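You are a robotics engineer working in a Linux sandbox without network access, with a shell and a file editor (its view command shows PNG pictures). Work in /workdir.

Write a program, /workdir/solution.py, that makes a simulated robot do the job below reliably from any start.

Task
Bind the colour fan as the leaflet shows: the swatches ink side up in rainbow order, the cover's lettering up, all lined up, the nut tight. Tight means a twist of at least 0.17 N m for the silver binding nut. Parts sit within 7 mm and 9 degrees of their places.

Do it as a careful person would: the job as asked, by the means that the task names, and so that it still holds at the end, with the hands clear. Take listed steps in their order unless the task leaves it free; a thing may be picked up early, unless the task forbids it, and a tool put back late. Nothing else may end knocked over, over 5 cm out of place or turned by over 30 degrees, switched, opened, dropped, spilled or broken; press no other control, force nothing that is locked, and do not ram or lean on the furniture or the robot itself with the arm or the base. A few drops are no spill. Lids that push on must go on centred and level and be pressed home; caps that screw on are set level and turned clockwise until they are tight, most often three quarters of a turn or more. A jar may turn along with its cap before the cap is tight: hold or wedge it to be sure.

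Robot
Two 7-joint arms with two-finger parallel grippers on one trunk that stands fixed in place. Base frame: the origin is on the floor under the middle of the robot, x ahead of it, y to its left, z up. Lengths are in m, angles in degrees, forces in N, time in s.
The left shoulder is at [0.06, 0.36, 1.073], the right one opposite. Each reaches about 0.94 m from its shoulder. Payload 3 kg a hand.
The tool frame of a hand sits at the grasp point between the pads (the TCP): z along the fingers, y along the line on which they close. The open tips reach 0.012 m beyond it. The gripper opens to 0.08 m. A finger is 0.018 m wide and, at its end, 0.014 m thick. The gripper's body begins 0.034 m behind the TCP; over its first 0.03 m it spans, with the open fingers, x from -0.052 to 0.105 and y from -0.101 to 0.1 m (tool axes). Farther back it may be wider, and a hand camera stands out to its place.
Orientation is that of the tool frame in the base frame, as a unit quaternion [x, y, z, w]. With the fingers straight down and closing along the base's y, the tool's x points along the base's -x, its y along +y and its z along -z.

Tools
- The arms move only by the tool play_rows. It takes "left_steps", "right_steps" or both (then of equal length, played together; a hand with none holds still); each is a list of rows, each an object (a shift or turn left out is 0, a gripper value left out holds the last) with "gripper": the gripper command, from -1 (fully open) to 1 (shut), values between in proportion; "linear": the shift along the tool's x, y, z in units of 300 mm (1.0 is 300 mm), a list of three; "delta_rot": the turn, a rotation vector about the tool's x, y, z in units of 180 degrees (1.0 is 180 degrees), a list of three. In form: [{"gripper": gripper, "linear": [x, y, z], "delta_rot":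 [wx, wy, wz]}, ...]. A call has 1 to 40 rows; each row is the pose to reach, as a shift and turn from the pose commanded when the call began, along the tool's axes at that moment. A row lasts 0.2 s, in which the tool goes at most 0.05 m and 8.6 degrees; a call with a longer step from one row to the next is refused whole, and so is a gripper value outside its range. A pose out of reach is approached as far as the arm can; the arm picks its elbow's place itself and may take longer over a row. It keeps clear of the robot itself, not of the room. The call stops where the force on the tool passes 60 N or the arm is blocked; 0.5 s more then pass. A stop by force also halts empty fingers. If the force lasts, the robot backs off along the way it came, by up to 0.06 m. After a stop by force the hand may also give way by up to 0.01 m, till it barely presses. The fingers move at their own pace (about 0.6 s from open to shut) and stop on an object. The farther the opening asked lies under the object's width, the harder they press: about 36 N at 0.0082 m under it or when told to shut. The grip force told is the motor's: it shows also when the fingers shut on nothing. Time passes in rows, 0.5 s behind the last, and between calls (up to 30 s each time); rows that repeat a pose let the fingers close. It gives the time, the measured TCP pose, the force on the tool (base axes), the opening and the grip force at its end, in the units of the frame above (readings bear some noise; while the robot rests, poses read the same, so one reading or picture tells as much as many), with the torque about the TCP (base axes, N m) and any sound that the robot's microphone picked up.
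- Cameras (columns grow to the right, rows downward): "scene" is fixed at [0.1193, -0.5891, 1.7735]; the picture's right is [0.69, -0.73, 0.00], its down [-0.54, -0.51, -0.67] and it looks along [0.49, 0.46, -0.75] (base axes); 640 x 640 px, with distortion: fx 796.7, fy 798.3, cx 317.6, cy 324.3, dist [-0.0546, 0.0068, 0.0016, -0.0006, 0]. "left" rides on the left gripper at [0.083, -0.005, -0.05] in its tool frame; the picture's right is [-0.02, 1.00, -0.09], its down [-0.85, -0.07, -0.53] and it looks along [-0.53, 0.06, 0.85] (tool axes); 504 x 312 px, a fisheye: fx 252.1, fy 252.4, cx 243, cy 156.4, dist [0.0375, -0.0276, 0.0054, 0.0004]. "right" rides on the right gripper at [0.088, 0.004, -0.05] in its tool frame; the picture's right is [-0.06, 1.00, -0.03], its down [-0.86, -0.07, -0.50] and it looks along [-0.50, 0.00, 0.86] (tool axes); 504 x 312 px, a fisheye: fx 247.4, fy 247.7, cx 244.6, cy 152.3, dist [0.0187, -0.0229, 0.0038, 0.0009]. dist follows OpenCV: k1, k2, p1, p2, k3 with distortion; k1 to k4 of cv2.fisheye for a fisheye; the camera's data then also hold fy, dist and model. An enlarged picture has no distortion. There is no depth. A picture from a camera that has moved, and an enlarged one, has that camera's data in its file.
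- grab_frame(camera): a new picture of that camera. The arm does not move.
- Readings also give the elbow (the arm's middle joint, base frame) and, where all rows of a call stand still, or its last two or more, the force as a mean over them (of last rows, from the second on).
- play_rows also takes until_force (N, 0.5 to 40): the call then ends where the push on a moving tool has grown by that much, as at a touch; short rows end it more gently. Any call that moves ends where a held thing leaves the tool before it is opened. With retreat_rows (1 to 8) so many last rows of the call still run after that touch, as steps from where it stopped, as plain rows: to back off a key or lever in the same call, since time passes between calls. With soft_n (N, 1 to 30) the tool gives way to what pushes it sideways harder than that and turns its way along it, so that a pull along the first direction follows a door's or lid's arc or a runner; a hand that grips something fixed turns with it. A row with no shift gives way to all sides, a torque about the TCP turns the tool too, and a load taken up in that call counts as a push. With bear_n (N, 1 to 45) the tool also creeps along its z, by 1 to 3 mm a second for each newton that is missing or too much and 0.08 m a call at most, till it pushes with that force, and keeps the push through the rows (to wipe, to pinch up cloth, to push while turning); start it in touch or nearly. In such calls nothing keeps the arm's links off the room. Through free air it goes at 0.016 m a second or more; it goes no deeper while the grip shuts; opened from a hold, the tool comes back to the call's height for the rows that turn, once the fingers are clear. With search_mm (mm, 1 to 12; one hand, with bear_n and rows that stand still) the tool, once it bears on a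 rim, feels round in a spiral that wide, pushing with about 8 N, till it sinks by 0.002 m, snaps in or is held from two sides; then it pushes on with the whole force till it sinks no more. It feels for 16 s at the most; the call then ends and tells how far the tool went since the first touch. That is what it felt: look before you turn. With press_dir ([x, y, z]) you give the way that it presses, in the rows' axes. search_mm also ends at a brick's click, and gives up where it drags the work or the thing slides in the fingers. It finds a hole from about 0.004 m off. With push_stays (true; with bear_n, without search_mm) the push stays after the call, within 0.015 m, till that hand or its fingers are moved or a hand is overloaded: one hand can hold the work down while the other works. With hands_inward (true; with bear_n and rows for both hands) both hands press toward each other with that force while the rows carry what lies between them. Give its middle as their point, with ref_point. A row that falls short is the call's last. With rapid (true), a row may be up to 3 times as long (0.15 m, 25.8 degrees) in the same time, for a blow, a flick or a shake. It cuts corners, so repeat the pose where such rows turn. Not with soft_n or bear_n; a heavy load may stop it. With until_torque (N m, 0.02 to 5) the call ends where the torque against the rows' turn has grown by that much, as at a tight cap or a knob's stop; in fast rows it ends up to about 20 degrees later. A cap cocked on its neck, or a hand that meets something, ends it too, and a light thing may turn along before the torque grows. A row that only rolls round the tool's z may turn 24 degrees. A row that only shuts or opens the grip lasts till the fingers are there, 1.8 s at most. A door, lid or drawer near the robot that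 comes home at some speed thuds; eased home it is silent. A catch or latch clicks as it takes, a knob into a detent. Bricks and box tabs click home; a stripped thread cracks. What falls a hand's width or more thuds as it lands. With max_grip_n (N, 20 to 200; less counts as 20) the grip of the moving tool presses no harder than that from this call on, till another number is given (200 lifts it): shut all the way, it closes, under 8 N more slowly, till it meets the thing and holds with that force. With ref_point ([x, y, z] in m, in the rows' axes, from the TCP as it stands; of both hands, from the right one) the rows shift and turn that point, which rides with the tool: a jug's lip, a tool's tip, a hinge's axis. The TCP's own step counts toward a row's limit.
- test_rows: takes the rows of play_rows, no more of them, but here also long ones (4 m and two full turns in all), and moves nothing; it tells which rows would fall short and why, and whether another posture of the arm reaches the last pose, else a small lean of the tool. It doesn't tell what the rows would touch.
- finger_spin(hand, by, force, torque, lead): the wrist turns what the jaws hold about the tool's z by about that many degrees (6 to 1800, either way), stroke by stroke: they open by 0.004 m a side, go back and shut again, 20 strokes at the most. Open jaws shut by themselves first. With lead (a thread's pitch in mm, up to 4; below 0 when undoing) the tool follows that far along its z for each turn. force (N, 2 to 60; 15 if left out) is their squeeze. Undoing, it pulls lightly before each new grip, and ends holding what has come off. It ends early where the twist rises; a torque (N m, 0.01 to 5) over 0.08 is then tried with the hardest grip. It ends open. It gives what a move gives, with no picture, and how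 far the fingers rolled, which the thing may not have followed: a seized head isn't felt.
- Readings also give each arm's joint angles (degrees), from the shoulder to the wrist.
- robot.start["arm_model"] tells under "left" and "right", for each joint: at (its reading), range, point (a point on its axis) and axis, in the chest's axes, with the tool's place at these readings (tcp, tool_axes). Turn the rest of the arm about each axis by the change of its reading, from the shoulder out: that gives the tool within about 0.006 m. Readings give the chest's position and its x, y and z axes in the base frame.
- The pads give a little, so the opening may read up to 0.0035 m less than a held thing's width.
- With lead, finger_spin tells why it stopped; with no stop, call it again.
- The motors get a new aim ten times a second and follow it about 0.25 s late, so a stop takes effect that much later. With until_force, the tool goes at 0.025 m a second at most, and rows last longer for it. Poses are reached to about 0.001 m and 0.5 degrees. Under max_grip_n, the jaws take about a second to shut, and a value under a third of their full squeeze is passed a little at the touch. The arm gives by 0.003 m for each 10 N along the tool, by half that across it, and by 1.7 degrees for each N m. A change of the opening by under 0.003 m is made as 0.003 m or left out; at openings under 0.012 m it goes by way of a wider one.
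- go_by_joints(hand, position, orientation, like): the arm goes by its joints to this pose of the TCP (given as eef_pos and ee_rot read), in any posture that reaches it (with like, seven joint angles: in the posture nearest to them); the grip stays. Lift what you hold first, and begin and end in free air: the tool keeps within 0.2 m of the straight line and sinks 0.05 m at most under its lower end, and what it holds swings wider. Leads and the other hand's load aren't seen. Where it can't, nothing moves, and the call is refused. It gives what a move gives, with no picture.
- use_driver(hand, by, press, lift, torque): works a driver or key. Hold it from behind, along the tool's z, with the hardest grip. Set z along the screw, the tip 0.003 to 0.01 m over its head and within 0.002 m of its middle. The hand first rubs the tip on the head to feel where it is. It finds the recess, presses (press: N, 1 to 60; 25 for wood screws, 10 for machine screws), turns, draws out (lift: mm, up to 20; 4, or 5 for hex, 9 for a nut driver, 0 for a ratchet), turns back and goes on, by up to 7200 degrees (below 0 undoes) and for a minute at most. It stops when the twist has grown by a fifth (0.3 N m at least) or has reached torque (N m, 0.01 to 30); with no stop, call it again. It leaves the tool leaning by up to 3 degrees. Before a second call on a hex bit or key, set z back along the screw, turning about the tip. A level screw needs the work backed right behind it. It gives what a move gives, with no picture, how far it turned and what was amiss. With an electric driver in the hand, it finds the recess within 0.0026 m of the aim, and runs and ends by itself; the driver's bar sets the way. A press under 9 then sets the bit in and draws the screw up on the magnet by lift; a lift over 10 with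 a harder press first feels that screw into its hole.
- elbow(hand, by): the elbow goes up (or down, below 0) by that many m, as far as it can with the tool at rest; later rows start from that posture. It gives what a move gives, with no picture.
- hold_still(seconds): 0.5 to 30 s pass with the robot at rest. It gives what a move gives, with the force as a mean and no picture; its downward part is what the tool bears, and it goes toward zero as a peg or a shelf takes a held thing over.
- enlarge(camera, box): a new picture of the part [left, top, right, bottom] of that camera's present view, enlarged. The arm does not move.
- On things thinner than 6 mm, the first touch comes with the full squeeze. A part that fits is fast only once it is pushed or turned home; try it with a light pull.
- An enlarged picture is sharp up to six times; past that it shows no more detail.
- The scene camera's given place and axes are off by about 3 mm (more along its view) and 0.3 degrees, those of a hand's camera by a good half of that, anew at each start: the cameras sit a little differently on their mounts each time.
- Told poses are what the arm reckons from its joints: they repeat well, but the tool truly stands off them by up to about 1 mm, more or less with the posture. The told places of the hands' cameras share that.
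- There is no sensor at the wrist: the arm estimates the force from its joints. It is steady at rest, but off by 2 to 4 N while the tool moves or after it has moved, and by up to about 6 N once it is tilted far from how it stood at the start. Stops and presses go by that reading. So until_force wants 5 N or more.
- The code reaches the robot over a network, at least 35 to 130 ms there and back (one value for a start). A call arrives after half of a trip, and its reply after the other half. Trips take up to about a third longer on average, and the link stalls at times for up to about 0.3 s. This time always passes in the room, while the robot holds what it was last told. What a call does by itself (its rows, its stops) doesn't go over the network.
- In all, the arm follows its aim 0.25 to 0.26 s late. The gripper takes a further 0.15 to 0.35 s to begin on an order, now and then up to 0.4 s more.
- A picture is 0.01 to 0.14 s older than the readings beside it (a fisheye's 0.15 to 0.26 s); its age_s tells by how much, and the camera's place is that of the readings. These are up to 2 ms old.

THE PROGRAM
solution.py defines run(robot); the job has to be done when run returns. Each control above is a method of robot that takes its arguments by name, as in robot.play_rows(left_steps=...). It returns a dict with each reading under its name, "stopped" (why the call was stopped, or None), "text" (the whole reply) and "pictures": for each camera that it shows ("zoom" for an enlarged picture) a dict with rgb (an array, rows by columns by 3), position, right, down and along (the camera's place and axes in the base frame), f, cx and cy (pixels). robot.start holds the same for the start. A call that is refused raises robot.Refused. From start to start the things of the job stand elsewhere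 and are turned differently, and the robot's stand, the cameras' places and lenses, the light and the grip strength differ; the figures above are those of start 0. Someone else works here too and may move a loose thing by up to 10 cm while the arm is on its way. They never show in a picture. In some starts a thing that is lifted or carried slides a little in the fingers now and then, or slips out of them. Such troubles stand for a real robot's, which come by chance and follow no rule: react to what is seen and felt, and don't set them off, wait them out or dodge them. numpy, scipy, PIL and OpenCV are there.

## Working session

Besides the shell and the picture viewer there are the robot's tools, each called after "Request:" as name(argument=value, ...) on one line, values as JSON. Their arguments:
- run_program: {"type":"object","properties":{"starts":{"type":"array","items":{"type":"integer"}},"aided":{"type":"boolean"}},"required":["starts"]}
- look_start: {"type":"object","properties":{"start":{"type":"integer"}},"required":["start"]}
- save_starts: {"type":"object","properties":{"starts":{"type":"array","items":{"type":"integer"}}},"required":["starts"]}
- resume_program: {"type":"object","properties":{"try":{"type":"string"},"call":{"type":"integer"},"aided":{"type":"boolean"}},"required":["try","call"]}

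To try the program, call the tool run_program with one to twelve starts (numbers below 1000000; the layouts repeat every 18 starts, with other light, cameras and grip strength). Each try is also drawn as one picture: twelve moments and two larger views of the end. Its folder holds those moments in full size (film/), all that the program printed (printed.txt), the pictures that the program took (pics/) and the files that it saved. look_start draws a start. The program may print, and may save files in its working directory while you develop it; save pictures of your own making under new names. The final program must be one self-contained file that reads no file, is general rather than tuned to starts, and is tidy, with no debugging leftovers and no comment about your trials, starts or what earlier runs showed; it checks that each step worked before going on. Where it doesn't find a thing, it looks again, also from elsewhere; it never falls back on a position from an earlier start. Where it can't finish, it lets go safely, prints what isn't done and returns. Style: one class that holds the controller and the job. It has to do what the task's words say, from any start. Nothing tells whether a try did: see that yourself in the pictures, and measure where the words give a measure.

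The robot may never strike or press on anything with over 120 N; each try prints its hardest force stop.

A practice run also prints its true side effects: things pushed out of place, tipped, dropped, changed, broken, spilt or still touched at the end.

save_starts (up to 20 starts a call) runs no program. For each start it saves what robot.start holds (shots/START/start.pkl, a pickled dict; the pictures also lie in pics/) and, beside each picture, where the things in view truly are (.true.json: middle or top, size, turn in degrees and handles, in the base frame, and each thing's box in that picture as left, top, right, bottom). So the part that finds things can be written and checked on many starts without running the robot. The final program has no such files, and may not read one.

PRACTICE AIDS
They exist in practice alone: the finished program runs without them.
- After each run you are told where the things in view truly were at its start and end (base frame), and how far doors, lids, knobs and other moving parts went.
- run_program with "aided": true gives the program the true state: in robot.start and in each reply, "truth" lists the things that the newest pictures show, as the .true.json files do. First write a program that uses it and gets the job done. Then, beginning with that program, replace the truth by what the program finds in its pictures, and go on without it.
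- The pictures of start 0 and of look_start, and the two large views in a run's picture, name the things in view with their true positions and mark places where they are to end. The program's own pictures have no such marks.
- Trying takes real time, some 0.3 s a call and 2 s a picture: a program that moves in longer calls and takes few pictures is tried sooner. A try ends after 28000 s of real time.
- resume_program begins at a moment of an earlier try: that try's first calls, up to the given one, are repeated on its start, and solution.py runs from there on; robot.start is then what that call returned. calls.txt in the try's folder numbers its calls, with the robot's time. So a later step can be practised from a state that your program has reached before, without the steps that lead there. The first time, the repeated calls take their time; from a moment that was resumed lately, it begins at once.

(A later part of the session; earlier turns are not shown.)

```bash
cd /workdir && sed -n 1,420p src/f_class.py
```

```text
class Trouble(Exception):
    """A step did not work out."""


class FanBinder:
    """Controls the two arms and does the job."""

    def __init__(self, robot):
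        self.robot = robot
        self.reading = robot.start
        self.aim = {hand: self.tool(hand) for hand in HANDS}
        self.mount = {}
        self.last_view = None
        self.camera_error = {hand: np.zeros(3) for hand in HANDS}
        self.table = float(np.mean(WORK_HEIGHTS))
        self.area = lattice(np.arange(*WORK_DEPTHS, CELL), np.arange(*WORK_WIDTHS, CELL), [self.table])[:, :, 0]
        self.allowed = np.ones(self.area.shape[:2], bool)
        self.bare = (np.abs(self.area[..., 0] - 0.74) < 0.1) & (np.abs(self.area[..., 1]) < 0.55)
        self.leaflet = np.zeros((0, 3))
        self.racks = np.zeros(self.area.shape[:2], bool)
        self.scale = 1.0
        self.widths = []
        self.parts = {}
        self.handled = set()
        self.stacked = [BACK]
        self.stack_moved = False
        self.skew = 0.0
        self.fanned = False
        self.nut_on = False
        self.strokes = 0
        self.held = dict.fromkeys(HANDS)
        self.room_to_open = dict.fromkeys(HANDS, 0.08)
        self.failed_grips = []

    # Moving

    def call(self, control, **arguments):
        try:
            reply = getattr(self.robot, control)(**arguments)
        except self.robot.Refused as refusal:
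            raise Trouble(f"the robot refused a step ({refusal})") from refusal
        if "left_eef_pos" in reply:
            self.reading = reply
        return reply

    def tool(self, hand):
        return frame(self.reading[f"{hand}_eef_pos"], Rotation.from_quat(self.reading[f"{hand}_ee_rot"]).as_matrix())

    def opening(self, hand):
        return self.reading[f"{hand}_width"]

    def move(self, hand, goal, step=0.04, settle=0, **options):
        """Moves a hand on a straight line, turning within its wrist's range. Tells whether it got there."""
        start = self.aim[hand]
        (lean_a, roll_a, _), (lean_b, roll_b, _) = lean_and_roll(hand, start), lean_and_roll(hand, goal)
        swing = np.hypot(roll_b - roll_a, np.degrees(np.linalg.norm(lean_b - lean_a)))
        length = np.linalg.norm(goal.p - start.p)
        count = int(np.clip(np.ceil(max(length / step, swing / 8.1)), 1, 40))
        rows = []
        for part in ([k / count for k in range(1, count + 1)] + [1.0] * settle)[:40]:
            axes = (Rotation.from_rotvec(lean_a + part * (lean_b - lean_a)).as_matrix()
                    @ turn("z", roll_a + part * (roll_b - roll_a)) @ DOWN)
            rows.append({"linear": ((goal.p - start.p) @ start.R * part / 0.3).tolist(),
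                         "delta_rot": (Rotation.from_matrix(start.R.T @ axes).as_rotvec() / np.pi).tolist()})
        stopped = self.call("play_rows", **{f"{hand}_steps": rows}, **options)["stopped"]
        tool = self.tool(hand)
        miss = np.linalg.norm(tool.p - goal.p)
        arrived = not stopped and miss < 0.008 + 0.02 * length and angle_between(tool.R, goal.R) < 3
        # Rows count from the commanded pose, which is not told, so it is tracked and drawn toward the measured one.
        pull = 0.2 if arrived and miss < 0.003 else 1.0
        drift = Rotation.from_rotvec(pull * Rotation.from_matrix(goal.R.T @ tool.R).as_rotvec())
        self.aim[hand] = frame(goal.p + pull * (tool.p - goal.p), goal.R @ drift.as_matrix())
        load = self.held[hand]
        if load and ("left the tool" in (stopped or "") or self.opening(hand) < load.width - 0.005):
            self.held[hand] = None
            self.parts[load.name] = absolute(shifted(tool, (self.table + 0.012 - tool.p[2]) * UP), load)
            raise Trouble(f"the {load.name} slipped out of the fingers")
        if not arrived and not options:
            raise Trouble(f"the {hand} arm was held up")
        return arrived

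    def feel(self, hand, goal, step):
        """Moves slowly and stops at a touch, which counts if it is felt twice. Tells whether the way was free."""
        for attempt in range(5):
            before = self.tool(hand).p
            if self.move(hand, goal, step, until_force=5):
                return True
            gone, to_go = np.linalg.norm(self.tool(hand).p - [before, goal.p], axis=1)
            if to_go < 0.003 or (attempt and gone < 0.001):
                break
        return False

    def rise(self, hand, height=TRAVEL_HEIGHT):
        missing = self.table + height - self.aim[hand].p[2]
        if missing > 0.002:
            self.move(hand, shifted(self.aim[hand], missing * UP), 0.02)

    def park(self, hand):
        """Takes a hand to its rest, and sets the arm's posture right, since that wanders over many moves."""
        rest = frame([0.42, 0.55 * SIDE[hand], self.table + 0.22], DOWN)
        if np.linalg.norm(self.aim[hand].p - rest.p) > 0.05:
            self.rise(hand)
            self.move(hand, rest)
        if self.posture_error(hand) > 20 and not self.held[hand]:
            self.set_posture(hand, REST_JOINTS)

    def set_posture(self, hand, joints):
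        """Brings an arm as near to some joint angles as its hand's pose allows, if the robot finds a way."""
        pose = self.aim[hand]
        with suppress(Trouble):
            self.call("go_by_joints", hand=hand, position=pose.p.tolist(), like=joints,
                      orientation=Rotation.from_matrix(pose.R).as_quat().tolist())
            self.aim[hand] = self.tool(hand)

    def posture_error(self, hand):
        """How far the upper arm is rolled from where the elbow points straight up."""
        return abs(self.reading[f"{hand}_joint angles"][2])

    def travel(self, hand, goal):
        """Goes to a pose over the top of the things on the table, with the other hand out of the way."""
        self.park(OTHER[hand])
        self.rise(hand)
        missing = self.table + TRAVEL_HEIGHT - goal.p[2]
        if missing > 0:
            self.move(hand, shifted(goal, missing * UP))
        self.move(hand, goal, 0.015 if missing > 0 else 0.04, settle=2)

    def jaws(self, hand, opening):
        self.call("play_rows", **{f"{hand}_steps": [gripper_command(opening)]})
        if self.opening(hand) < opening + 0.003:
            self.room_to_open[hand] = opening
        return self.opening(hand)

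    def holding_at(self, hand, pose):
        """The tool pose that brings what a hand holds to a pose."""
        axes = pose.R @ self.held[hand].R.T
        return frame(pose.p - axes @ self.held[hand].p, axes)

    # Seeing

    def look(self, hand):
        picture = self.call("enlarge", camera=hand, box=[94, 0, 394, 300])["pictures"]["zoom"]
        axes = Rotation.from_matrix(np.stack([picture[key] for key in ("right", "down", "along")], 1)).as_matrix()
        camera = frame(picture["position"], axes)
        tool = absolute(camera, self.mount.setdefault(hand, relative(camera, self.tool(hand))))
        camera = shifted(camera, -tool.R @ self.camera_error[hand])
        self.last_view = make_view(picture, camera, tool, self.opening(hand), self.area[::3, ::3][self.bare[::3, ::3]])
        return self.last_view

    def sweep(self, hand, x=0.58, ys=(0.08, 0.25, 0.42)):
        """Views of a hand's half of the table."""
        self.jaws(hand, 0.06)
        views = []
        for y in ys:
            self.travel(hand, frame([x, y * SIDE[hand], self.table + 0.255], DOWN))
            views.append(self.look(hand))
        return views

    def calibrate(self, hand, views):
        """Corrects a camera's told place by where it sees its own hand's pads."""
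        errors = []
        for view in views:
            pads = fit_shape([unmasked(view)], view.tool.p, pad_outline, [0.0064] * 3, dark=True)
            errors.append(relative(view.tool, pads).p)
        self.camera_error[hand] += np.median(errors, axis=0)
        for view in views:
            view.p -= view.tool.R @ np.median(errors, axis=0)

    def survey(self):
        """Measures the table, the parts' size and the leaflet's place, and finds the parts."""
        views = []
        for hand in HANDS:
            self.rise(hand, 0.22)
        for hand in HANDS:
            own = self.sweep(hand)
            self.calibrate(hand, own)
            views += own
        self.area[..., 2] = swatch_level(views, self.area) - 0.004
        plates = [find_plate(views, name, self.area, self.allowed, 1.0) for name in SWATCHES]
        plates = [fit_plate(showing(views, face(plate)), plate, (0.004, 0.003, 0.002, 0.002, 0.001), "any size")
                  for plate in plates if plate and len(showing(views, face(plate))) > 1]
        if len(plates) < 3:
            raise Trouble("the swatches were not found")
        self.scale = float(np.median([plate.scale for plate in plates])) + 0.006
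        top = np.percentile([plate.p[2] for plate in plates], 70)
        self.table = self.area[..., 2] = float(top - RACK_TOP - THICKNESS[ORDER[0]])
        leaflet = find_leaflet(views, self.area)
        if leaflet:
            x, y, _ = np.moveaxis((self.area - leaflet.p) @ leaflet.R, -1, 0)
            self.allowed = (x < -0.003) | (np.abs(y) > 0.26 + x)
            sheet = lattice([-0.006], np.arange(-0.26, 0.26, 0.012), np.arange(0, 0.14, 0.012)).reshape(-1, 3)
            self.leaflet = place(leaflet, sheet + np.outer(sheet[:, 2], [LEAFLET_LEAN, 0, 0]))
        self.map_table(views)
        self.touch_table()
        self.map_table(views)

    def map_table(self, views):
        """Notes where the parts lie and where the table is bare."""
        self.note(views)
        self.bare = (overhead(views, "table", self.area) > 0.3) & self.allowed
        if BACK in self.parts:
            self.bare |= (beyond(self.parts[BACK], self.area) < 0.014) & self.allowed & ~self.racks

    def touch_table(self):
        """Feels the table's height with shut fingers, at a bare spot."""
        worth = self.room(None) - 0.03 * np.linalg.norm(self.area[..., :2] - [0.6, -0.2], axis=-1)
        spot = self.area[np.unravel_index(worth.argmax(), worth.shape)]
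        hand = "left" if spot[1] > 0 else "right"
        self.jaws(hand, 0.0)
        self.travel(hand, frame(spot + (TIP + 0.015) * UP, DOWN))
        if self.feel(hand, shifted(self.aim[hand], -0.03 * UP), 0.002):
            raise Trouble("the table was not felt")
        self.table = self.area[..., 2] = float(self.tool(hand).p[2] - TIP)
        self.rise(hand)
        self.jaws(hand, 0.06)

    def loose(self):
        """Names of the parts that lie in the open: the top of the stack and what is still to go on it."""
        gone = self.stacked[:-1] + [load.name for load in self.held.values() if load] + [NUT] * self.nut_on
        return [name for name in (BACK, *ORDER, NUT) if name not in gone]

    def laid_flat(self, views, plate, height):
        """Fits a plate that lies level, its top at a height over the table. Its misfit tells if its size then looks wrong."""
        flat = fit_plate(views, levelled(at_level(views[0], plate, self.table + height)), freedom="at its height")
        flat.misfit, flat.scale = abs(flat.scale / self.scale - 1), self.scale
        return flat

    def settle(self, views, plate):
        """Corrects a plate's pose by what it must be resting on."""
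        if plate.name in self.stacked:
            return self.laid_flat(views, plate, self.stack_height())
        thickness, bases = THICKNESS[plate.name] * self.scale, [0.0, RACK_TOP]
        if self.stacked[-1] in self.parts and beyond(self.top, plate.p) < 0:
            bases.append(self.stack_height())
        flat = min((self.laid_flat(views, plate, base + thickness) for base in bases), key=lambda flat: flat.misfit)
        if flat.misfit < 0.035 and flat.support > plate.support - 0.05:
            return flat
        sunk = self.table + thickness - face(plate)[:, 2].min()
        return at_level(views[0], plate, plate.p[2] + sunk) if sunk > -0.003 else plate

    def cells_around(self, point, reach):
        middle = np.clip(np.round((point - self.area[0, 0])[:2] / CELL).astype(int), 0, self.allowed.shape)
        return tuple(slice(max(0, index - round(reach / CELL)), index + round(reach / CELL)) for index in middle)

    def note(self, views, wanted=None):
        """Notes the parts and racks that views show, on the whole table or around a wanted part. Gives their names."""
        around = self.parts[wanted].p if wanted else None
        cells = self.cells_around(around, 0.18) if wanted else np.s_[:, :]
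        area, allowed, racks = self.area[cells], self.allowed[cells], self.racks[cells]
        rails = area + RACK_TOP * UP
        wood = (overhead(views, "wood", rails) > 0.6) & allowed
        found = []
        for name in self.loose():
            by_the_way = wanted and name != wanted and name in self.parts
            if name == NUT:
                elsewhere = by_the_way and np.linalg.norm(self.parts[NUT].p - around) > 0.06
                part = None if elsewhere else find_nut(views, area, allowed, self.scale)
            else:
                level = self.stack_height() if name in self.stacked else 0.011
                part = find_plate(views, name, area + level * UP, allowed, self.scale)
                if part is None and name in self.handled and name not in self.stacked:
                    part = find_plate(views, name, area + level * UP, allowed, self.scale, face_down=True)
                whole = showing(views, face(part), 0.97 if by_the_way else 0.8) if part else []
                part = self.settle(whole, part) if whole else None
                if part:
                    wood &= beyond(part, rails) > 0.004
                    if by_the_way and (part.support < 0.6 or unit(whole[0].p - part.p)[2] < 0.6):
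                        continue
            if part:
                if name == self.stacked[-1] != BACK and part.R[:, 0] @ self.top.R[:, 0] < 0:
                    part.R = part.R @ turn("z", 180)
                self.parts[name] = part
                found.append(name)
        if wanted and self.stacked[-1] in self.parts:
            wood &= racks | (np.linalg.norm(rails - self.post(), axis=-1) > 0.055)
        visible = sum(seen(view, view.clear, rails) for view in views) > 0.99
        racks[visible] = wood[visible]
        return found

    def viewpoint(self, point, aside=0):
        """A free hand, and a pose from which its camera has a good view of a point of the table."""
        target = np.array([*point[:2], np.clip(point[2], self.table + 0.01, self.table + 0.035)])
        hands = sorted((hand for hand in HANDS if not self.held[hand]), key=lambda hand: np.linalg.norm(point - SHOULDER[hand]))
        for pitch, distance in ((0, 0.095), (10, 0.095), (20, 0.1), (30, 0.11), (30, 0.2), (30, 0.3)):
            for hand in hands:
                axes = turn("z", azimuth(hand, point) + aside) @ DOWN @ turn("y", -pitch)
                pose = frame(target - distance * axes[:, 2], axes)
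                if strain(hand, pose) < 0.8 and free_advance(pose, 0.08, self.leaflet, self.table, 0.01) > 0.01:
                    return hand, pose
        raise Trouble("a part lies out of reach")

    def find(self, name):
        """Looks at a part from close by, then from another side; searches the table if it is not where it was."""
        for search in (None, (0.58, (0.08, 0.25, 0.42)), (0.5, (0.0, 0.17, 0.34, 0.55))):
            if search:
                self.note([view for hand in HANDS if not self.held[hand] for view in self.sweep(hand, *search)])
            for aside in (0, 35, -35) if name in self.parts else ():
                expected = self.parts[name].p
                hand, pose = self.viewpoint(expected, aside)
                if self.posture_error(hand) > 45:
                    self.park(hand)
                self.travel(hand, pose)
                if name in self.note([self.look(hand)], name):
                    part = self.parts[name]
                    if np.linalg.norm((part.p - expected)[:2]) < 0.04 and part.support > (0.25 if name == NUT else 0.6):
                        return part
        raise Trouble(f"the {name} was not found")

    @property
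    def top(self):
        return self.parts[self.stacked[-1]]

    def stack_height(self):
        return sum(THICKNESS[name] for name in self.stacked) * self.scale

    def post(self):
        """The middle of the post's top."""
        return np.array([*place(self.top, [HOLE_X * self.scale, 0, 0])[:2], self.table + POST_TOP * self.scale])

    # Planning

    def obstacles(self, without):
        """Points on the tops of all that stands on the table, but for one part."""
        clouds = [self.leaflet, self.area[self.racks] + RACK_TOP * UP]
        for name in self.loose():
            if name in self.parts and name != without:
                part = self.parts[name]
                disc = np.concatenate([NUT_RADIUS * ring(16), 0.005 * ring(6)])
                clouds.append(part.p + (disc + NUT_TOP * UP) * self.scale if name == NUT else face(part) + 0.0015 * UP)
                if name == self.stacked[-1]:
                    clouds.append(self.post() + (disc + 0.014 * UP if self.nut_on else 0.006 * ring(6)))
        return np.concatenate(clouds)

    def choose_grip(self, part, grips, gaps, extra=lambda hand, pose: 0):
        """The cheapest of some grips on a part that a hand reaches and has room for, with a gap beside each finger."""
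        obstacles = self.obstacles(part.name)
        obstacles = obstacles[np.linalg.norm(obstacles - part.p, axis=1) < 0.22]
        best, lowest = None, np.inf
        for grip in sorted(grips, key=lambda grip: grip.cost):
            if grip.cost >= lowest:
                break
            pose = absolute(part, grip)
            effort, hand = min((strain(hand, pose) + extra(hand, pose) + np.linalg.norm(pose.p - SHOULDER[hand]), hand) for hand in HANDS)
            effort += 2 * sum(np.linalg.norm(pose.p - failed.p) < 0.008 and pose.R[:, 1] @ failed.R[:, 1] > 0.8
                              for failed in self.failed_grips)
            for gap in gaps if effort < np.inf else ():
                opening = grip.width + 2 * gap if grip.width else 0.0
                short = max(0.0, -free_advance(pose, opening, obstacles, self.table, min(gap, 0.004)))
                cost = grip.cost + effort + (0.0018 / gap) ** 2 + 2 * (short / grip.spare) ** 2
                if short < grip.spare and cost < lowest:
                    best, lowest = changed(grip, hand=hand, opening=opening, cost=cost), cost
        return best

    def single_grips(self, plate):
        """The grips on a plate that catch no other plate lying under it."""
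        others = [face(self.parts[name]) for name in self.loose() if name in self.parts and name not in (plate.name, NUT)]
        others = np.concatenate([np.zeros((0, 3)), *others])
        others = others[beyond(plate, others) < -0.003]
        for grip in plate_grips(plate):
            pose = absolute(plate, grip)
            x, _, z = ((others - pose.p) @ pose.R).T
            if not np.any((np.abs(x) < 0.011) & (z < TIP + 0.002)):
                yield grip

    def room(self, without):
        """For each cell, how much room there is around it. The table's edge may be nearer than an obstacle."""
        free = np.ones(self.bare.shape, np.uint8)
        cells = np.round((self.obstacles(without) - self.area[0, 0])[:, :2] / CELL).astype(int)
        free[tuple(np.clip(cells, 0, np.array(free.shape) - 1).T)] = 0
        to_obstacle, to_edge = (cv2.distanceTransform(mask, cv2.DIST_L2, 5) * CELL for mask in (free, np.uint8(self.bare)))
        return np.minimum(to_obstacle, np.interp(to_edge, [0, 0.034, 0.08], [-0.03, 0.051, 0.056])).astype(np.float32)

    def cramp(self, room, pose):
        """A cost for the room that a part and the fingers beside it lack at a pose."""
        needs = np.array([(0, 0.05)] if pose.name == NUT else [(-0.045, 0.05), (-0.02, 0.055), (0.01, 0.05), (0.045, 0.04)])
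        cells = (place(pose, np.outer(needs[:, 0], [1, 0, 0])) - self.area[0, 0])[:, 1::-1] / CELL
        return 200 * float(np.max(needs[:, 1] - sample(room, cells), initial=0))

    def choose_spot(self, part, headings, cost):
        """The best free place on the table for a part, by a cost of its pose there."""
        room = self.room(part.name)
        height = 0.0 if part.name == NUT else self.stack_height() if part.name == self.stacked[-1] else THICKNESS[part.name] * self.scale
        poses = [frame(point + height * UP, axes, name=part.name, scale=self.scale)
                 for axes in (turn("z", yaw) for yaw in headings) for point in self.area[::3, ::3][room[::3, ::3] > 0.035]]
        best, lowest = None, np.inf
        for first, index in sorted((self.cramp(room, pose) + 2 * np.linalg.norm((pose.p - part.p)[:2]), index)
                                   for index, pose in enumerate(poses)):
            if first >= lowest:
                break
            total = first + cost(poses[index])
            if total < lowest:
                best, lowest = poses[index], total
        if best is None:
            raise Trouble(f"there is no free place for the {part.name}")
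        return best

    def work_strain(self, pose):
        """How hard a stack at a pose is to work on. Both arms bring parts to it, then each takes one end of it."""
        tools = [self.on_fan(pose, [along, across, 0.055], FLIP) for along, across in ((0.045, 0), (-0.01, -0.04), (-0.01, 0.04))]
        holder, hold = self.tail_grip(pose)
        jobs = [(OTHER[holder], tools[0])] if self.nut_on else [(hand, tool) for hand in HANDS for tool in tools]
        crosswise = np.degrees(np.arcsin(min(1.0, abs(pose.R[1, 0]))))
        return max(strain(holder, hold), (70 - crosswise) / 20, *(strain(*job) for job in jobs))

    def on_fan(self, top, point, axes):
        """A pose given in the frame that lies on the table under a stack's top plate."""
        return absolute(levelled(frame([*top.p[:2], self.table], top.R)), frame(point, axes))

    def tail_grip(self, top):
        """The hand that holds the fan by its free end while the nut is turned, and its pose, leaning away from the nut."""
        pose = self.on_fan(top, [0.009 - LENGTH * self.scale / 2, 0, 0.0165], DOWN @ turn("y", -20))
        return "left" if top.R[1, 0] < 0 else "right", pose

    # Taking and putting down

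    def reach_for(self, part, grip):
        """Brings the open fingers just over a part. The grip counts as failed until they have shut on it."""
        self.jaws(grip.hand, grip.opening)
```

```bash
cd /workdir && sed -n 420,780p src/f_class.py
```

```text
        self.jaws(grip.hand, grip.opening)
        self.travel(grip.hand, absolute(absolute(part, grip), frame([0, 0, -0.035], np.eye(3))))
        self.failed_grips.append(absolute(part, grip))
        return grip.hand

    def take(self, part, grip):
        """Looks at a part once more from just over it, and takes it. Gives the hand."""
        hand = self.reach_for(part, grip)
        view = self.look(hand)
        again = fit_nut([view], part, 0.006) if part.name == NUT else self.settle([view], fit_plate([view], part))
        if again.support < (0.2 if part.name == NUT else 0.6) or np.linalg.norm(again.p - part.p) > 0.006:
            raise Trouble(f"the {part.name} is not where it was")
        self.parts[part.name] = again
        self.grasp(again, grip)
        return hand

    def grasp(self, part, grip):
        """Goes down beside a part, shuts the fingers on it and lifts it."""
        hand, pose = grip.hand, absolute(part, grip)
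        self.move(hand, shifted(pose, -0.02 * pose.R[:, 2]), 0.008)
        self.feel(hand, pose, 0.002)
        if relative(self.tool(hand), pose).p[2] > grip.spare + 0.0005:
            raise Trouble(f"the fingers did not get beside the {part.name}")
        width = self.jaws(hand, max(0.0, grip.width - 0.012))
        if abs(width + 0.001 - grip.width) > 0.003:
            self.jaws(hand, grip.opening)
            raise Trouble(f"the fingers missed the {part.name}")
        self.failed_grips.pop()
        if part.name in ORDER and part.name not in self.stacked:
            self.gauge(hand)
        self.lift(hand, part)

    def gauge(self, hand):
        """Takes the parts' scale from the width of the plates that the fingers have held."""
        self.widths.append(self.opening(hand) + PAD_GIVE)
        self.scale = float(np.median(self.widths)) / WIDTH
        for part in self.parts.values():
            part.scale = self.scale

    def lift(self, hand, part):
        self.handled.add(part.name)
        self.held[hand] = changed(relative(self.tool(hand), part), width=self.opening(hand))
        self.move(hand, shifted(self.aim[hand], 0.012 * UP), 0.004)
        self.rise(hand)

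    def release(self, hand, gap=0.005):
        load, self.held[hand] = self.held[hand], None
        self.parts[load.name] = absolute(self.tool(hand), load)
        self.jaws(hand, load.width + 2 * gap)
        self.move(hand, shifted(self.aim[hand], 0.015 * UP), 0.005)
        self.rise(hand)

    def spot_strain(self, pose):
        """How hard it is to take a part again that lies at a pose."""
        return 2 * min(strain(hand, absolute(pose, frame([0, 0, 0], FLIP))) for hand in HANDS)

    def put_down(self, hand, spot=None):
        """Sets what a hand holds on the table: at a given spot, or nearby where it is easy to take again."""
        if spot is None:
            part = absolute(self.tool(hand), self.held[hand])
            spot = self.choose_spot(part, heading(part.R) + np.array([0, -30, 30, -60, 60]),
                                    lambda pose: 2 * strain(hand, self.holding_at(hand, pose)) + self.spot_strain(pose))
        pose = self.holding_at(hand, spot)
        self.travel(hand, shifted(pose, 0.045 * UP))
        self.feel(hand, shifted(pose, -0.005 * UP), 0.003)
        self.release(hand)

    def check_load(self, hand):
        """Looks how a part lies in the hand. Gives the view, with the part masked out."""
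        view, load = self.look(hand), self.held[hand]
        part = (fit_held_nut if load.name == NUT else fit_held_plate)(view, absolute(view.tool, load))
        if part is None:
            raise Trouble(f"the {load.name} does not lie in the hand as it should")
        self.held[hand] = changed(relative(view.tool, part), width=load.width)
        return view

    def outlook(self, plate, way):
        """A cost for shifting a plate: by what it would run into, and how well it could be taken then."""
        moved, obstacles = shifted(plate, way), self.obstacles(plate.name)
        grip = self.choose_grip(moved, self.single_grips(moved), (0.003,))
        swept = np.minimum(beyond(moved, obstacles), beyond(shifted(plate, way / 2), obstacles)) < -0.001
        blocked = swept & (beyond(plate, obstacles) > 0) & (obstacles[:, 2] > plate.p[2])
        at_edge = moved.p[0] - 0.05 < self.area[self.bare & (np.abs(self.area[..., 1] - moved.p[1]) < 0.01), 0].min(initial=1)
        return (grip.cost if grip else 12) + 6 * blocked.any() + 12 * (at_edge and way[0] < 0)

    def push(self, plate):
        """Shifts a plate to where the fingers can get at it: drags it if it lies flat on the table, else pushes it."""
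        flat = face(plate)[:, 2].max() < self.table + 0.006
        pushes, outlook = [relative(plate, push) for push in (plate_drags if flat else plate_pushes)(plate)], {}
        for push in pushes:
            if tuple(push.way) not in outlook:
                outlook[tuple(push.way)] = self.outlook(plate, push.way)
            push.cost += outlook[tuple(push.way)]
        push = self.choose_grip(plate, pushes, (0.003, 0.001))
        if push is None:
            raise Trouble(f"the fingers cannot get at the {plate.name}")
        hand, start = push.hand, absolute(plate, push)
        self.failed_grips.append(start)
        self.jaws(hand, 0.0)
        self.travel(hand, shifted(start, 0.025 * UP))
        if flat:
            self.feel(hand, shifted(start, -0.005 * UP), 0.002)
            self.move(hand, shifted(self.aim[hand], push.way), 0.004, bear_n=6)
        else:
            if not self.feel(hand, start, 0.002):
                self.move(hand, shifted(self.aim[hand], 0.001 * UP))
            self.move(hand, shifted(self.aim[hand], push.way + 0.006 * unit(push.way)), 0.003, until_force=8)
            self.move(hand, shifted(self.aim[hand], 0.002 * UP - 0.003 * unit(push.way)))
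        self.rise(hand)

    def turn_over(self, giver):
        """Passes the plate in hand to the other hand, which takes it from its other face. Gives that hand."""
        taker, middle = OTHER[giver], self.area[self.bare & (np.abs(self.area[..., 1]) < 0.08)]
        meeting = [min(0.69, np.median(middle[:, 0])), 0, self.table + 0.24]
        self.travel(giver, frame(meeting, turn("x", -90 * SIDE[giver]) @ DOWN))
        plate = absolute(self.check_load(giver).tool, self.held[giver])
        plate = changed(plate, p=place(plate, -THICKNESS[plate.name] * UP), R=plate.R @ FLIP, face_down=not plate.face_down)
        giving = relative(plate, self.tool(giver))
        along = giving.p[0] + (0.028 if giving.p[0] < 0 else -0.028)
        pose = absolute(plate, frame([along, 0, TIP - GRIP_DEPTH], FLIP if giving.R[0, 0] > 0 else DOWN))
        self.jaws(taker, plate.width + 0.018)
        self.move(taker, shifted(pose, -0.15 * pose.R[:, 2]))
        self.move(taker, pose, 0.012, settle=2)
        if abs(self.jaws(taker, plate.width - 0.012) - plate.width) > 0.003:
            raise Trouble(f"the other hand did not get hold of the {plate.name}")
        self.held = {giver: None, taker: relative(self.tool(taker), plate)}
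        self.jaws(giver, plate.width + 0.018)
        self.move(giver, shifted(self.aim[giver], -0.1 * self.aim[giver].R[:, 2]), 0.02)
        self.park(giver)
        self.move(taker, frame(meeting, DOWN))
        return taker

    def fetch(self, name):
        """Takes a plate so that it can go on the post, by way of a push or a free spot of the table if need be."""
        for _ in range(6):
            plate = self.find(name)
            grip = self.choose_grip(plate, self.single_grips(plate), (0.004, 0.0027, 0.0016))
            if grip is None or grip.cost > 9:
                self.push(plate)
                continue
            hand = self.take(plate, grip)
            self.check_load(hand)
            if plate.face_down:
                hand = self.turn_over(hand)
            elif can_thread(self.held[hand], 0.003):
                return hand
            self.put_down(hand)
        raise Trouble(f"no good hold on the {name} was found")

    # Stacking

    def take_stack(self, extra):
        """Takes the stack by its post, or by its sides once the nut is on."""
        if self.nut_on:
            hand = self.line_up(self.side_poses(), extra)
            self.lift(hand, self.top)
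            return hand
        height = max(POST_TOP * self.scale - self.stack_height() - 0.003, 0.012)
        grips = round_grips(np.array([HOLE_X * self.scale, 0, height]), 2 * POST_SHAPE[0, 0] * self.scale)
        grip = self.choose_grip(self.top, grips, (0.008,), extra)
        if grip is None:
            raise Trouble("the back cover is out of reach")
        return self.take(self.top, grip)

    def place_stack(self):
        """Carries the stack to where both arms can work on it, unless it lies there already."""
        def work_cost(pose):
            return 3 * self.work_strain(pose) ** 2

        for attempt in range(4):
            top = self.find(self.stacked[-1])
            headings = [yaw for yaw in STACK_HEADINGS if not self.nut_on or yaw * heading(top.R) >= 0]
            spot, room = self.choose_spot(top, headings, work_cost), self.room(top.name)
            if work_cost(top) + self.cramp(room, top) < work_cost(spot) + self.cramp(room, spot) + 1.0 + attempt:
                self.stack_moved = False
                return
            hand = self.take_stack(lambda either, pose: min(5.0, strain(either, absolute(spot, relative(top, pose)))))
            if strain(hand, self.holding_at(hand, spot)) > 1:
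                spot = self.choose_spot(spot, [*headings, heading(top.R)],
                                        lambda pose: min(9.0, work_cost(pose)) + strain(hand, self.holding_at(hand, pose)))
            self.put_down(hand, spot)
        raise Trouble("the back cover does not stay where both arms reach it")

    def over_post(self, hand, post, height, back=0.0, across=0.0):
        """The tool pose that holds a part lined up with the stack, its hole's lower rim over or beside the post's top."""
        load, axes = self.held[hand], levelled(self.top).R
        if not can_thread(load, 0.006):
            raise Trouble(f"the {load.name} has slid in the fingers")
        tool = axes @ load.R.T
        if angle_between(tool, self.aim[hand].R) < 1:
            tool = self.aim[hand].R
        return frame(post + axes @ [-back, across, height] - tool @ mouth(load), tool)

    def fit_post(self, views, guess, reach):
        return fit_shape(views, guess, round_outline(POST_SHAPE * self.scale, above=-0.01), (reach, reach, 0.0016))

    def sight_post(self, views):
        """Fits the stack and its post to views. Gives the post's top, or None if the stack is not there."""
        top = fit_plate(views, levelled(self.top), freedom="level")
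        if top.support < 0.45:
            return None
        self.parts[top.name] = top
        guess = place(top, [HOLE_X * self.scale, 0, POST_TOP * self.scale - self.stack_height()])
        near, far = (self.fit_post(views, guess, reach) for reach in (0.0008, 0.004))
        post = far if far.support > near.support + 0.08 else near
        if post.support > 0.45:
            return post.p
        return guess if top.support > 0.55 and post.support > 0.2 else None

    def locate_post(self, hand):
        """Looks at the post past the side of the part in hand and past its end, keeping away from the table's edge."""
        back = 0.05 if self.held[hand].name == NUT else 0.0
        self.travel(hand, self.over_post(hand, self.post(), 0.012, back, np.copysign(0.042, self.top.R[0, 1])))
        first = self.check_load(hand)
        self.move(hand, self.over_post(hand, self.post(), 0.012, max(back, 0.036)), settle=2)
        post = self.sight_post([first, self.check_load(hand)])
        if post is None:
            self.stack_moved = True
            self.rise(hand, 0.2)
            self.note([self.check_load(hand)], self.top.name)
            raise Trouble("the stack is not where it was")
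        return post

    def aim_at_post(self, hand, post):
        """Brings the hole of the part in hand just over the post's top."""
        lag = np.zeros(3)
        self.move(hand, self.over_post(hand, post, 0.012))
        for _ in range(4):
            self.move(hand, shifted(self.over_post(hand, post, 0.007), lag), 0.006)
            self.move(hand, shifted(self.over_post(hand, post, 0.0018), lag), 0.002, settle=1)
            miss = post - mouth(absolute(self.check_load(hand).tool, self.held[hand]))
            if np.linalg.norm(miss[:2]) < 0.0004:
                break
            lag = (self.aim[hand].p - self.over_post(hand, post, 0).p + 0.85 * miss) * [1, 1, 0]

    def thread(self, hand):
        """Lowers the plate in hand over the post and onto the stack."""
        for _ in range(5):
            post = self.locate_post(hand)
            self.aim_at_post(hand, post)
            free = self.feel(hand, shifted(self.aim[hand], -0.009 * UP), 0.001)
            plate = absolute(self.check_load(hand).tool, self.held[hand])
            if free and place(plate, [HOLE_X * self.scale, 0, 0])[2] < post[2] - 0.001:
                drop = plate.p[2] - self.table - self.stack_height() - THICKNESS[plate.name] * self.scale
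                self.feel(hand, shifted(self.aim[hand], -drop * UP), 0.002)
                return
            self.move(hand, shifted(self.aim[hand], 0.018 * UP), 0.003)
        raise Trouble("the hole did not go over the post")

    def prepare_stack(self):
        if self.stack_moved or self.work_strain(self.top) > 1:
            self.place_stack()
        if self.fanned or abs(self.skew) > MAX_SKEW:
            self.square()

    def on_post(self, plate):
        """Whether the last view shows the post in a plate's hole, at either of its ends."""
        for yaw in (0, 180) if plate.name in self.handled else ():
            end = changed(plate, R=plate.R @ turn("z", yaw))
            off = mouth(end) - self.post()
            needed = np.interp(np.linalg.norm(off[:2]), [0.005, 0.008, 0.11, 0.15], [0.28, 0.47, 0.5, 1.0])
            if off[2] < -0.002 and self.fit_post([self.last_view], mouth(end) - off[2] * UP, 0.0016).support > needed:
                plate.R = end.R
                return True
        return False

    def press_down(self):
        """Strips what hangs on the post down onto the stack, with a finger on each side of the post."""
        centre = np.array([HOLE_X * self.scale, 0, TIP])
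        grips = [grip for grip in round_grips(centre, 0.01) if grip.cost == 0]
        grip = self.choose_grip(shifted(self.top, 0.05 * UP), grips, (0.003,))
        if grip is None:
            raise Trouble("the post is out of reach")
        pose = absolute(self.top, grip)
        self.jaws(grip.hand, grip.opening)
        self.travel(grip.hand, shifted(pose, (self.post()[2] - self.top.p[2] + 0.003) * UP))
        self.feel(grip.hand, pose, 0.002)
        self.rise(grip.hand)

    def look_at_laid(self, hand, name):
        """Looks at a plate that was just let go over the stack."""
        self.rise(hand, 0.11)
        view = self.look(hand)
        rough = fit_plate([view], self.parts[name], (0.012, 0.008, 0.005, 0.003))
        plate = self.laid_flat([view], rough, self.stack_height() + THICKNESS[name] * self.scale)
        if plate.support < 0.5 or plate.misfit > 0.035:
            return self.find(name)
        self.parts[name] = plate
        return plate

    def add_plate(self, name):
        """Puts one more plate on the post and checks that it lies on the stack."""
        plate = self.find(name) if name in self.handled else None
        if plate is None or not self.on_post(plate):
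            self.prepare_stack()
            hand = self.fetch(name)
            self.thread(hand)
            self.release(hand)
            plate = self.look_at_laid(hand, name)
            if not self.on_post(plate):
                self.stack_moved = True
                raise Trouble(f"the {name} did not stay on the post")
        if mouth(plate)[2] > self.table + self.stack_height() + 0.005:
            self.press_down()
            raise Trouble(f"the {name} does not lie flat on the stack")
        self.skew += wrap(heading(plate.R) - heading(self.top.R))
        if abs(self.skew) > MAX_SKEW:
            hole, plate.R = mouth(plate), turn("z", -self.skew) @ levelled(plate).R
            plate.p[:2] += (hole - mouth(plate))[:2]
        self.stacked.append(name)
        self.failed_grips.clear()

#NUT
    # The job

    def let_go(self):
        """Opens fingers that hold the fan, lifts the hands clear and puts down what they carry."""
        for hand in HANDS:
            if not self.held[hand] and self.reading[f"{hand}_grasp_force"] > 5 and self.opening(hand) > 0.004:
                self.jaws(hand, max(self.room_to_open[hand], self.opening(hand) + 0.008))
        upper, lower = sorted(HANDS, key=lambda hand: -self.aim[hand].p[2])
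        if np.linalg.norm(self.aim[upper].p - self.aim[lower].p) < 0.25:
            self.park(upper)
        for hand in (lower, upper):
            self.rise(hand)
            if self.held[hand]:
                self.put_down(hand)

    def persist(self, step, *arguments):
        """Does a step, beginning it anew when it runs into trouble. Gives the last trouble if it never works."""
        trouble = None
        for _ in range(8):
            try:
                if trouble:
                    self.let_go()
                step(*arguments)
                return None
            except Trouble as error:
                trouble = error
        return trouble

    def run(self):
        steps = [("finding the parts", self.survey), ("placing the back cover", self.place_stack),
                 *((f"adding the {name}", self.add_plate, name) for name in ORDER),
                 ("binding the fan with the nut", self.bind)]
        for index, (_, *step) in enumerate(steps):
            trouble = self.persist(*step)
            if trouble:
                print(f"Stopped because {trouble}. Not done: {', '.join(step[0] for step in steps[index:])}.")
                break
        self.persist(self.let_go)
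        for hand in HANDS:
            self.persist(self.park, hand)


def run(robot):
    FanBinder(robot).run()
```

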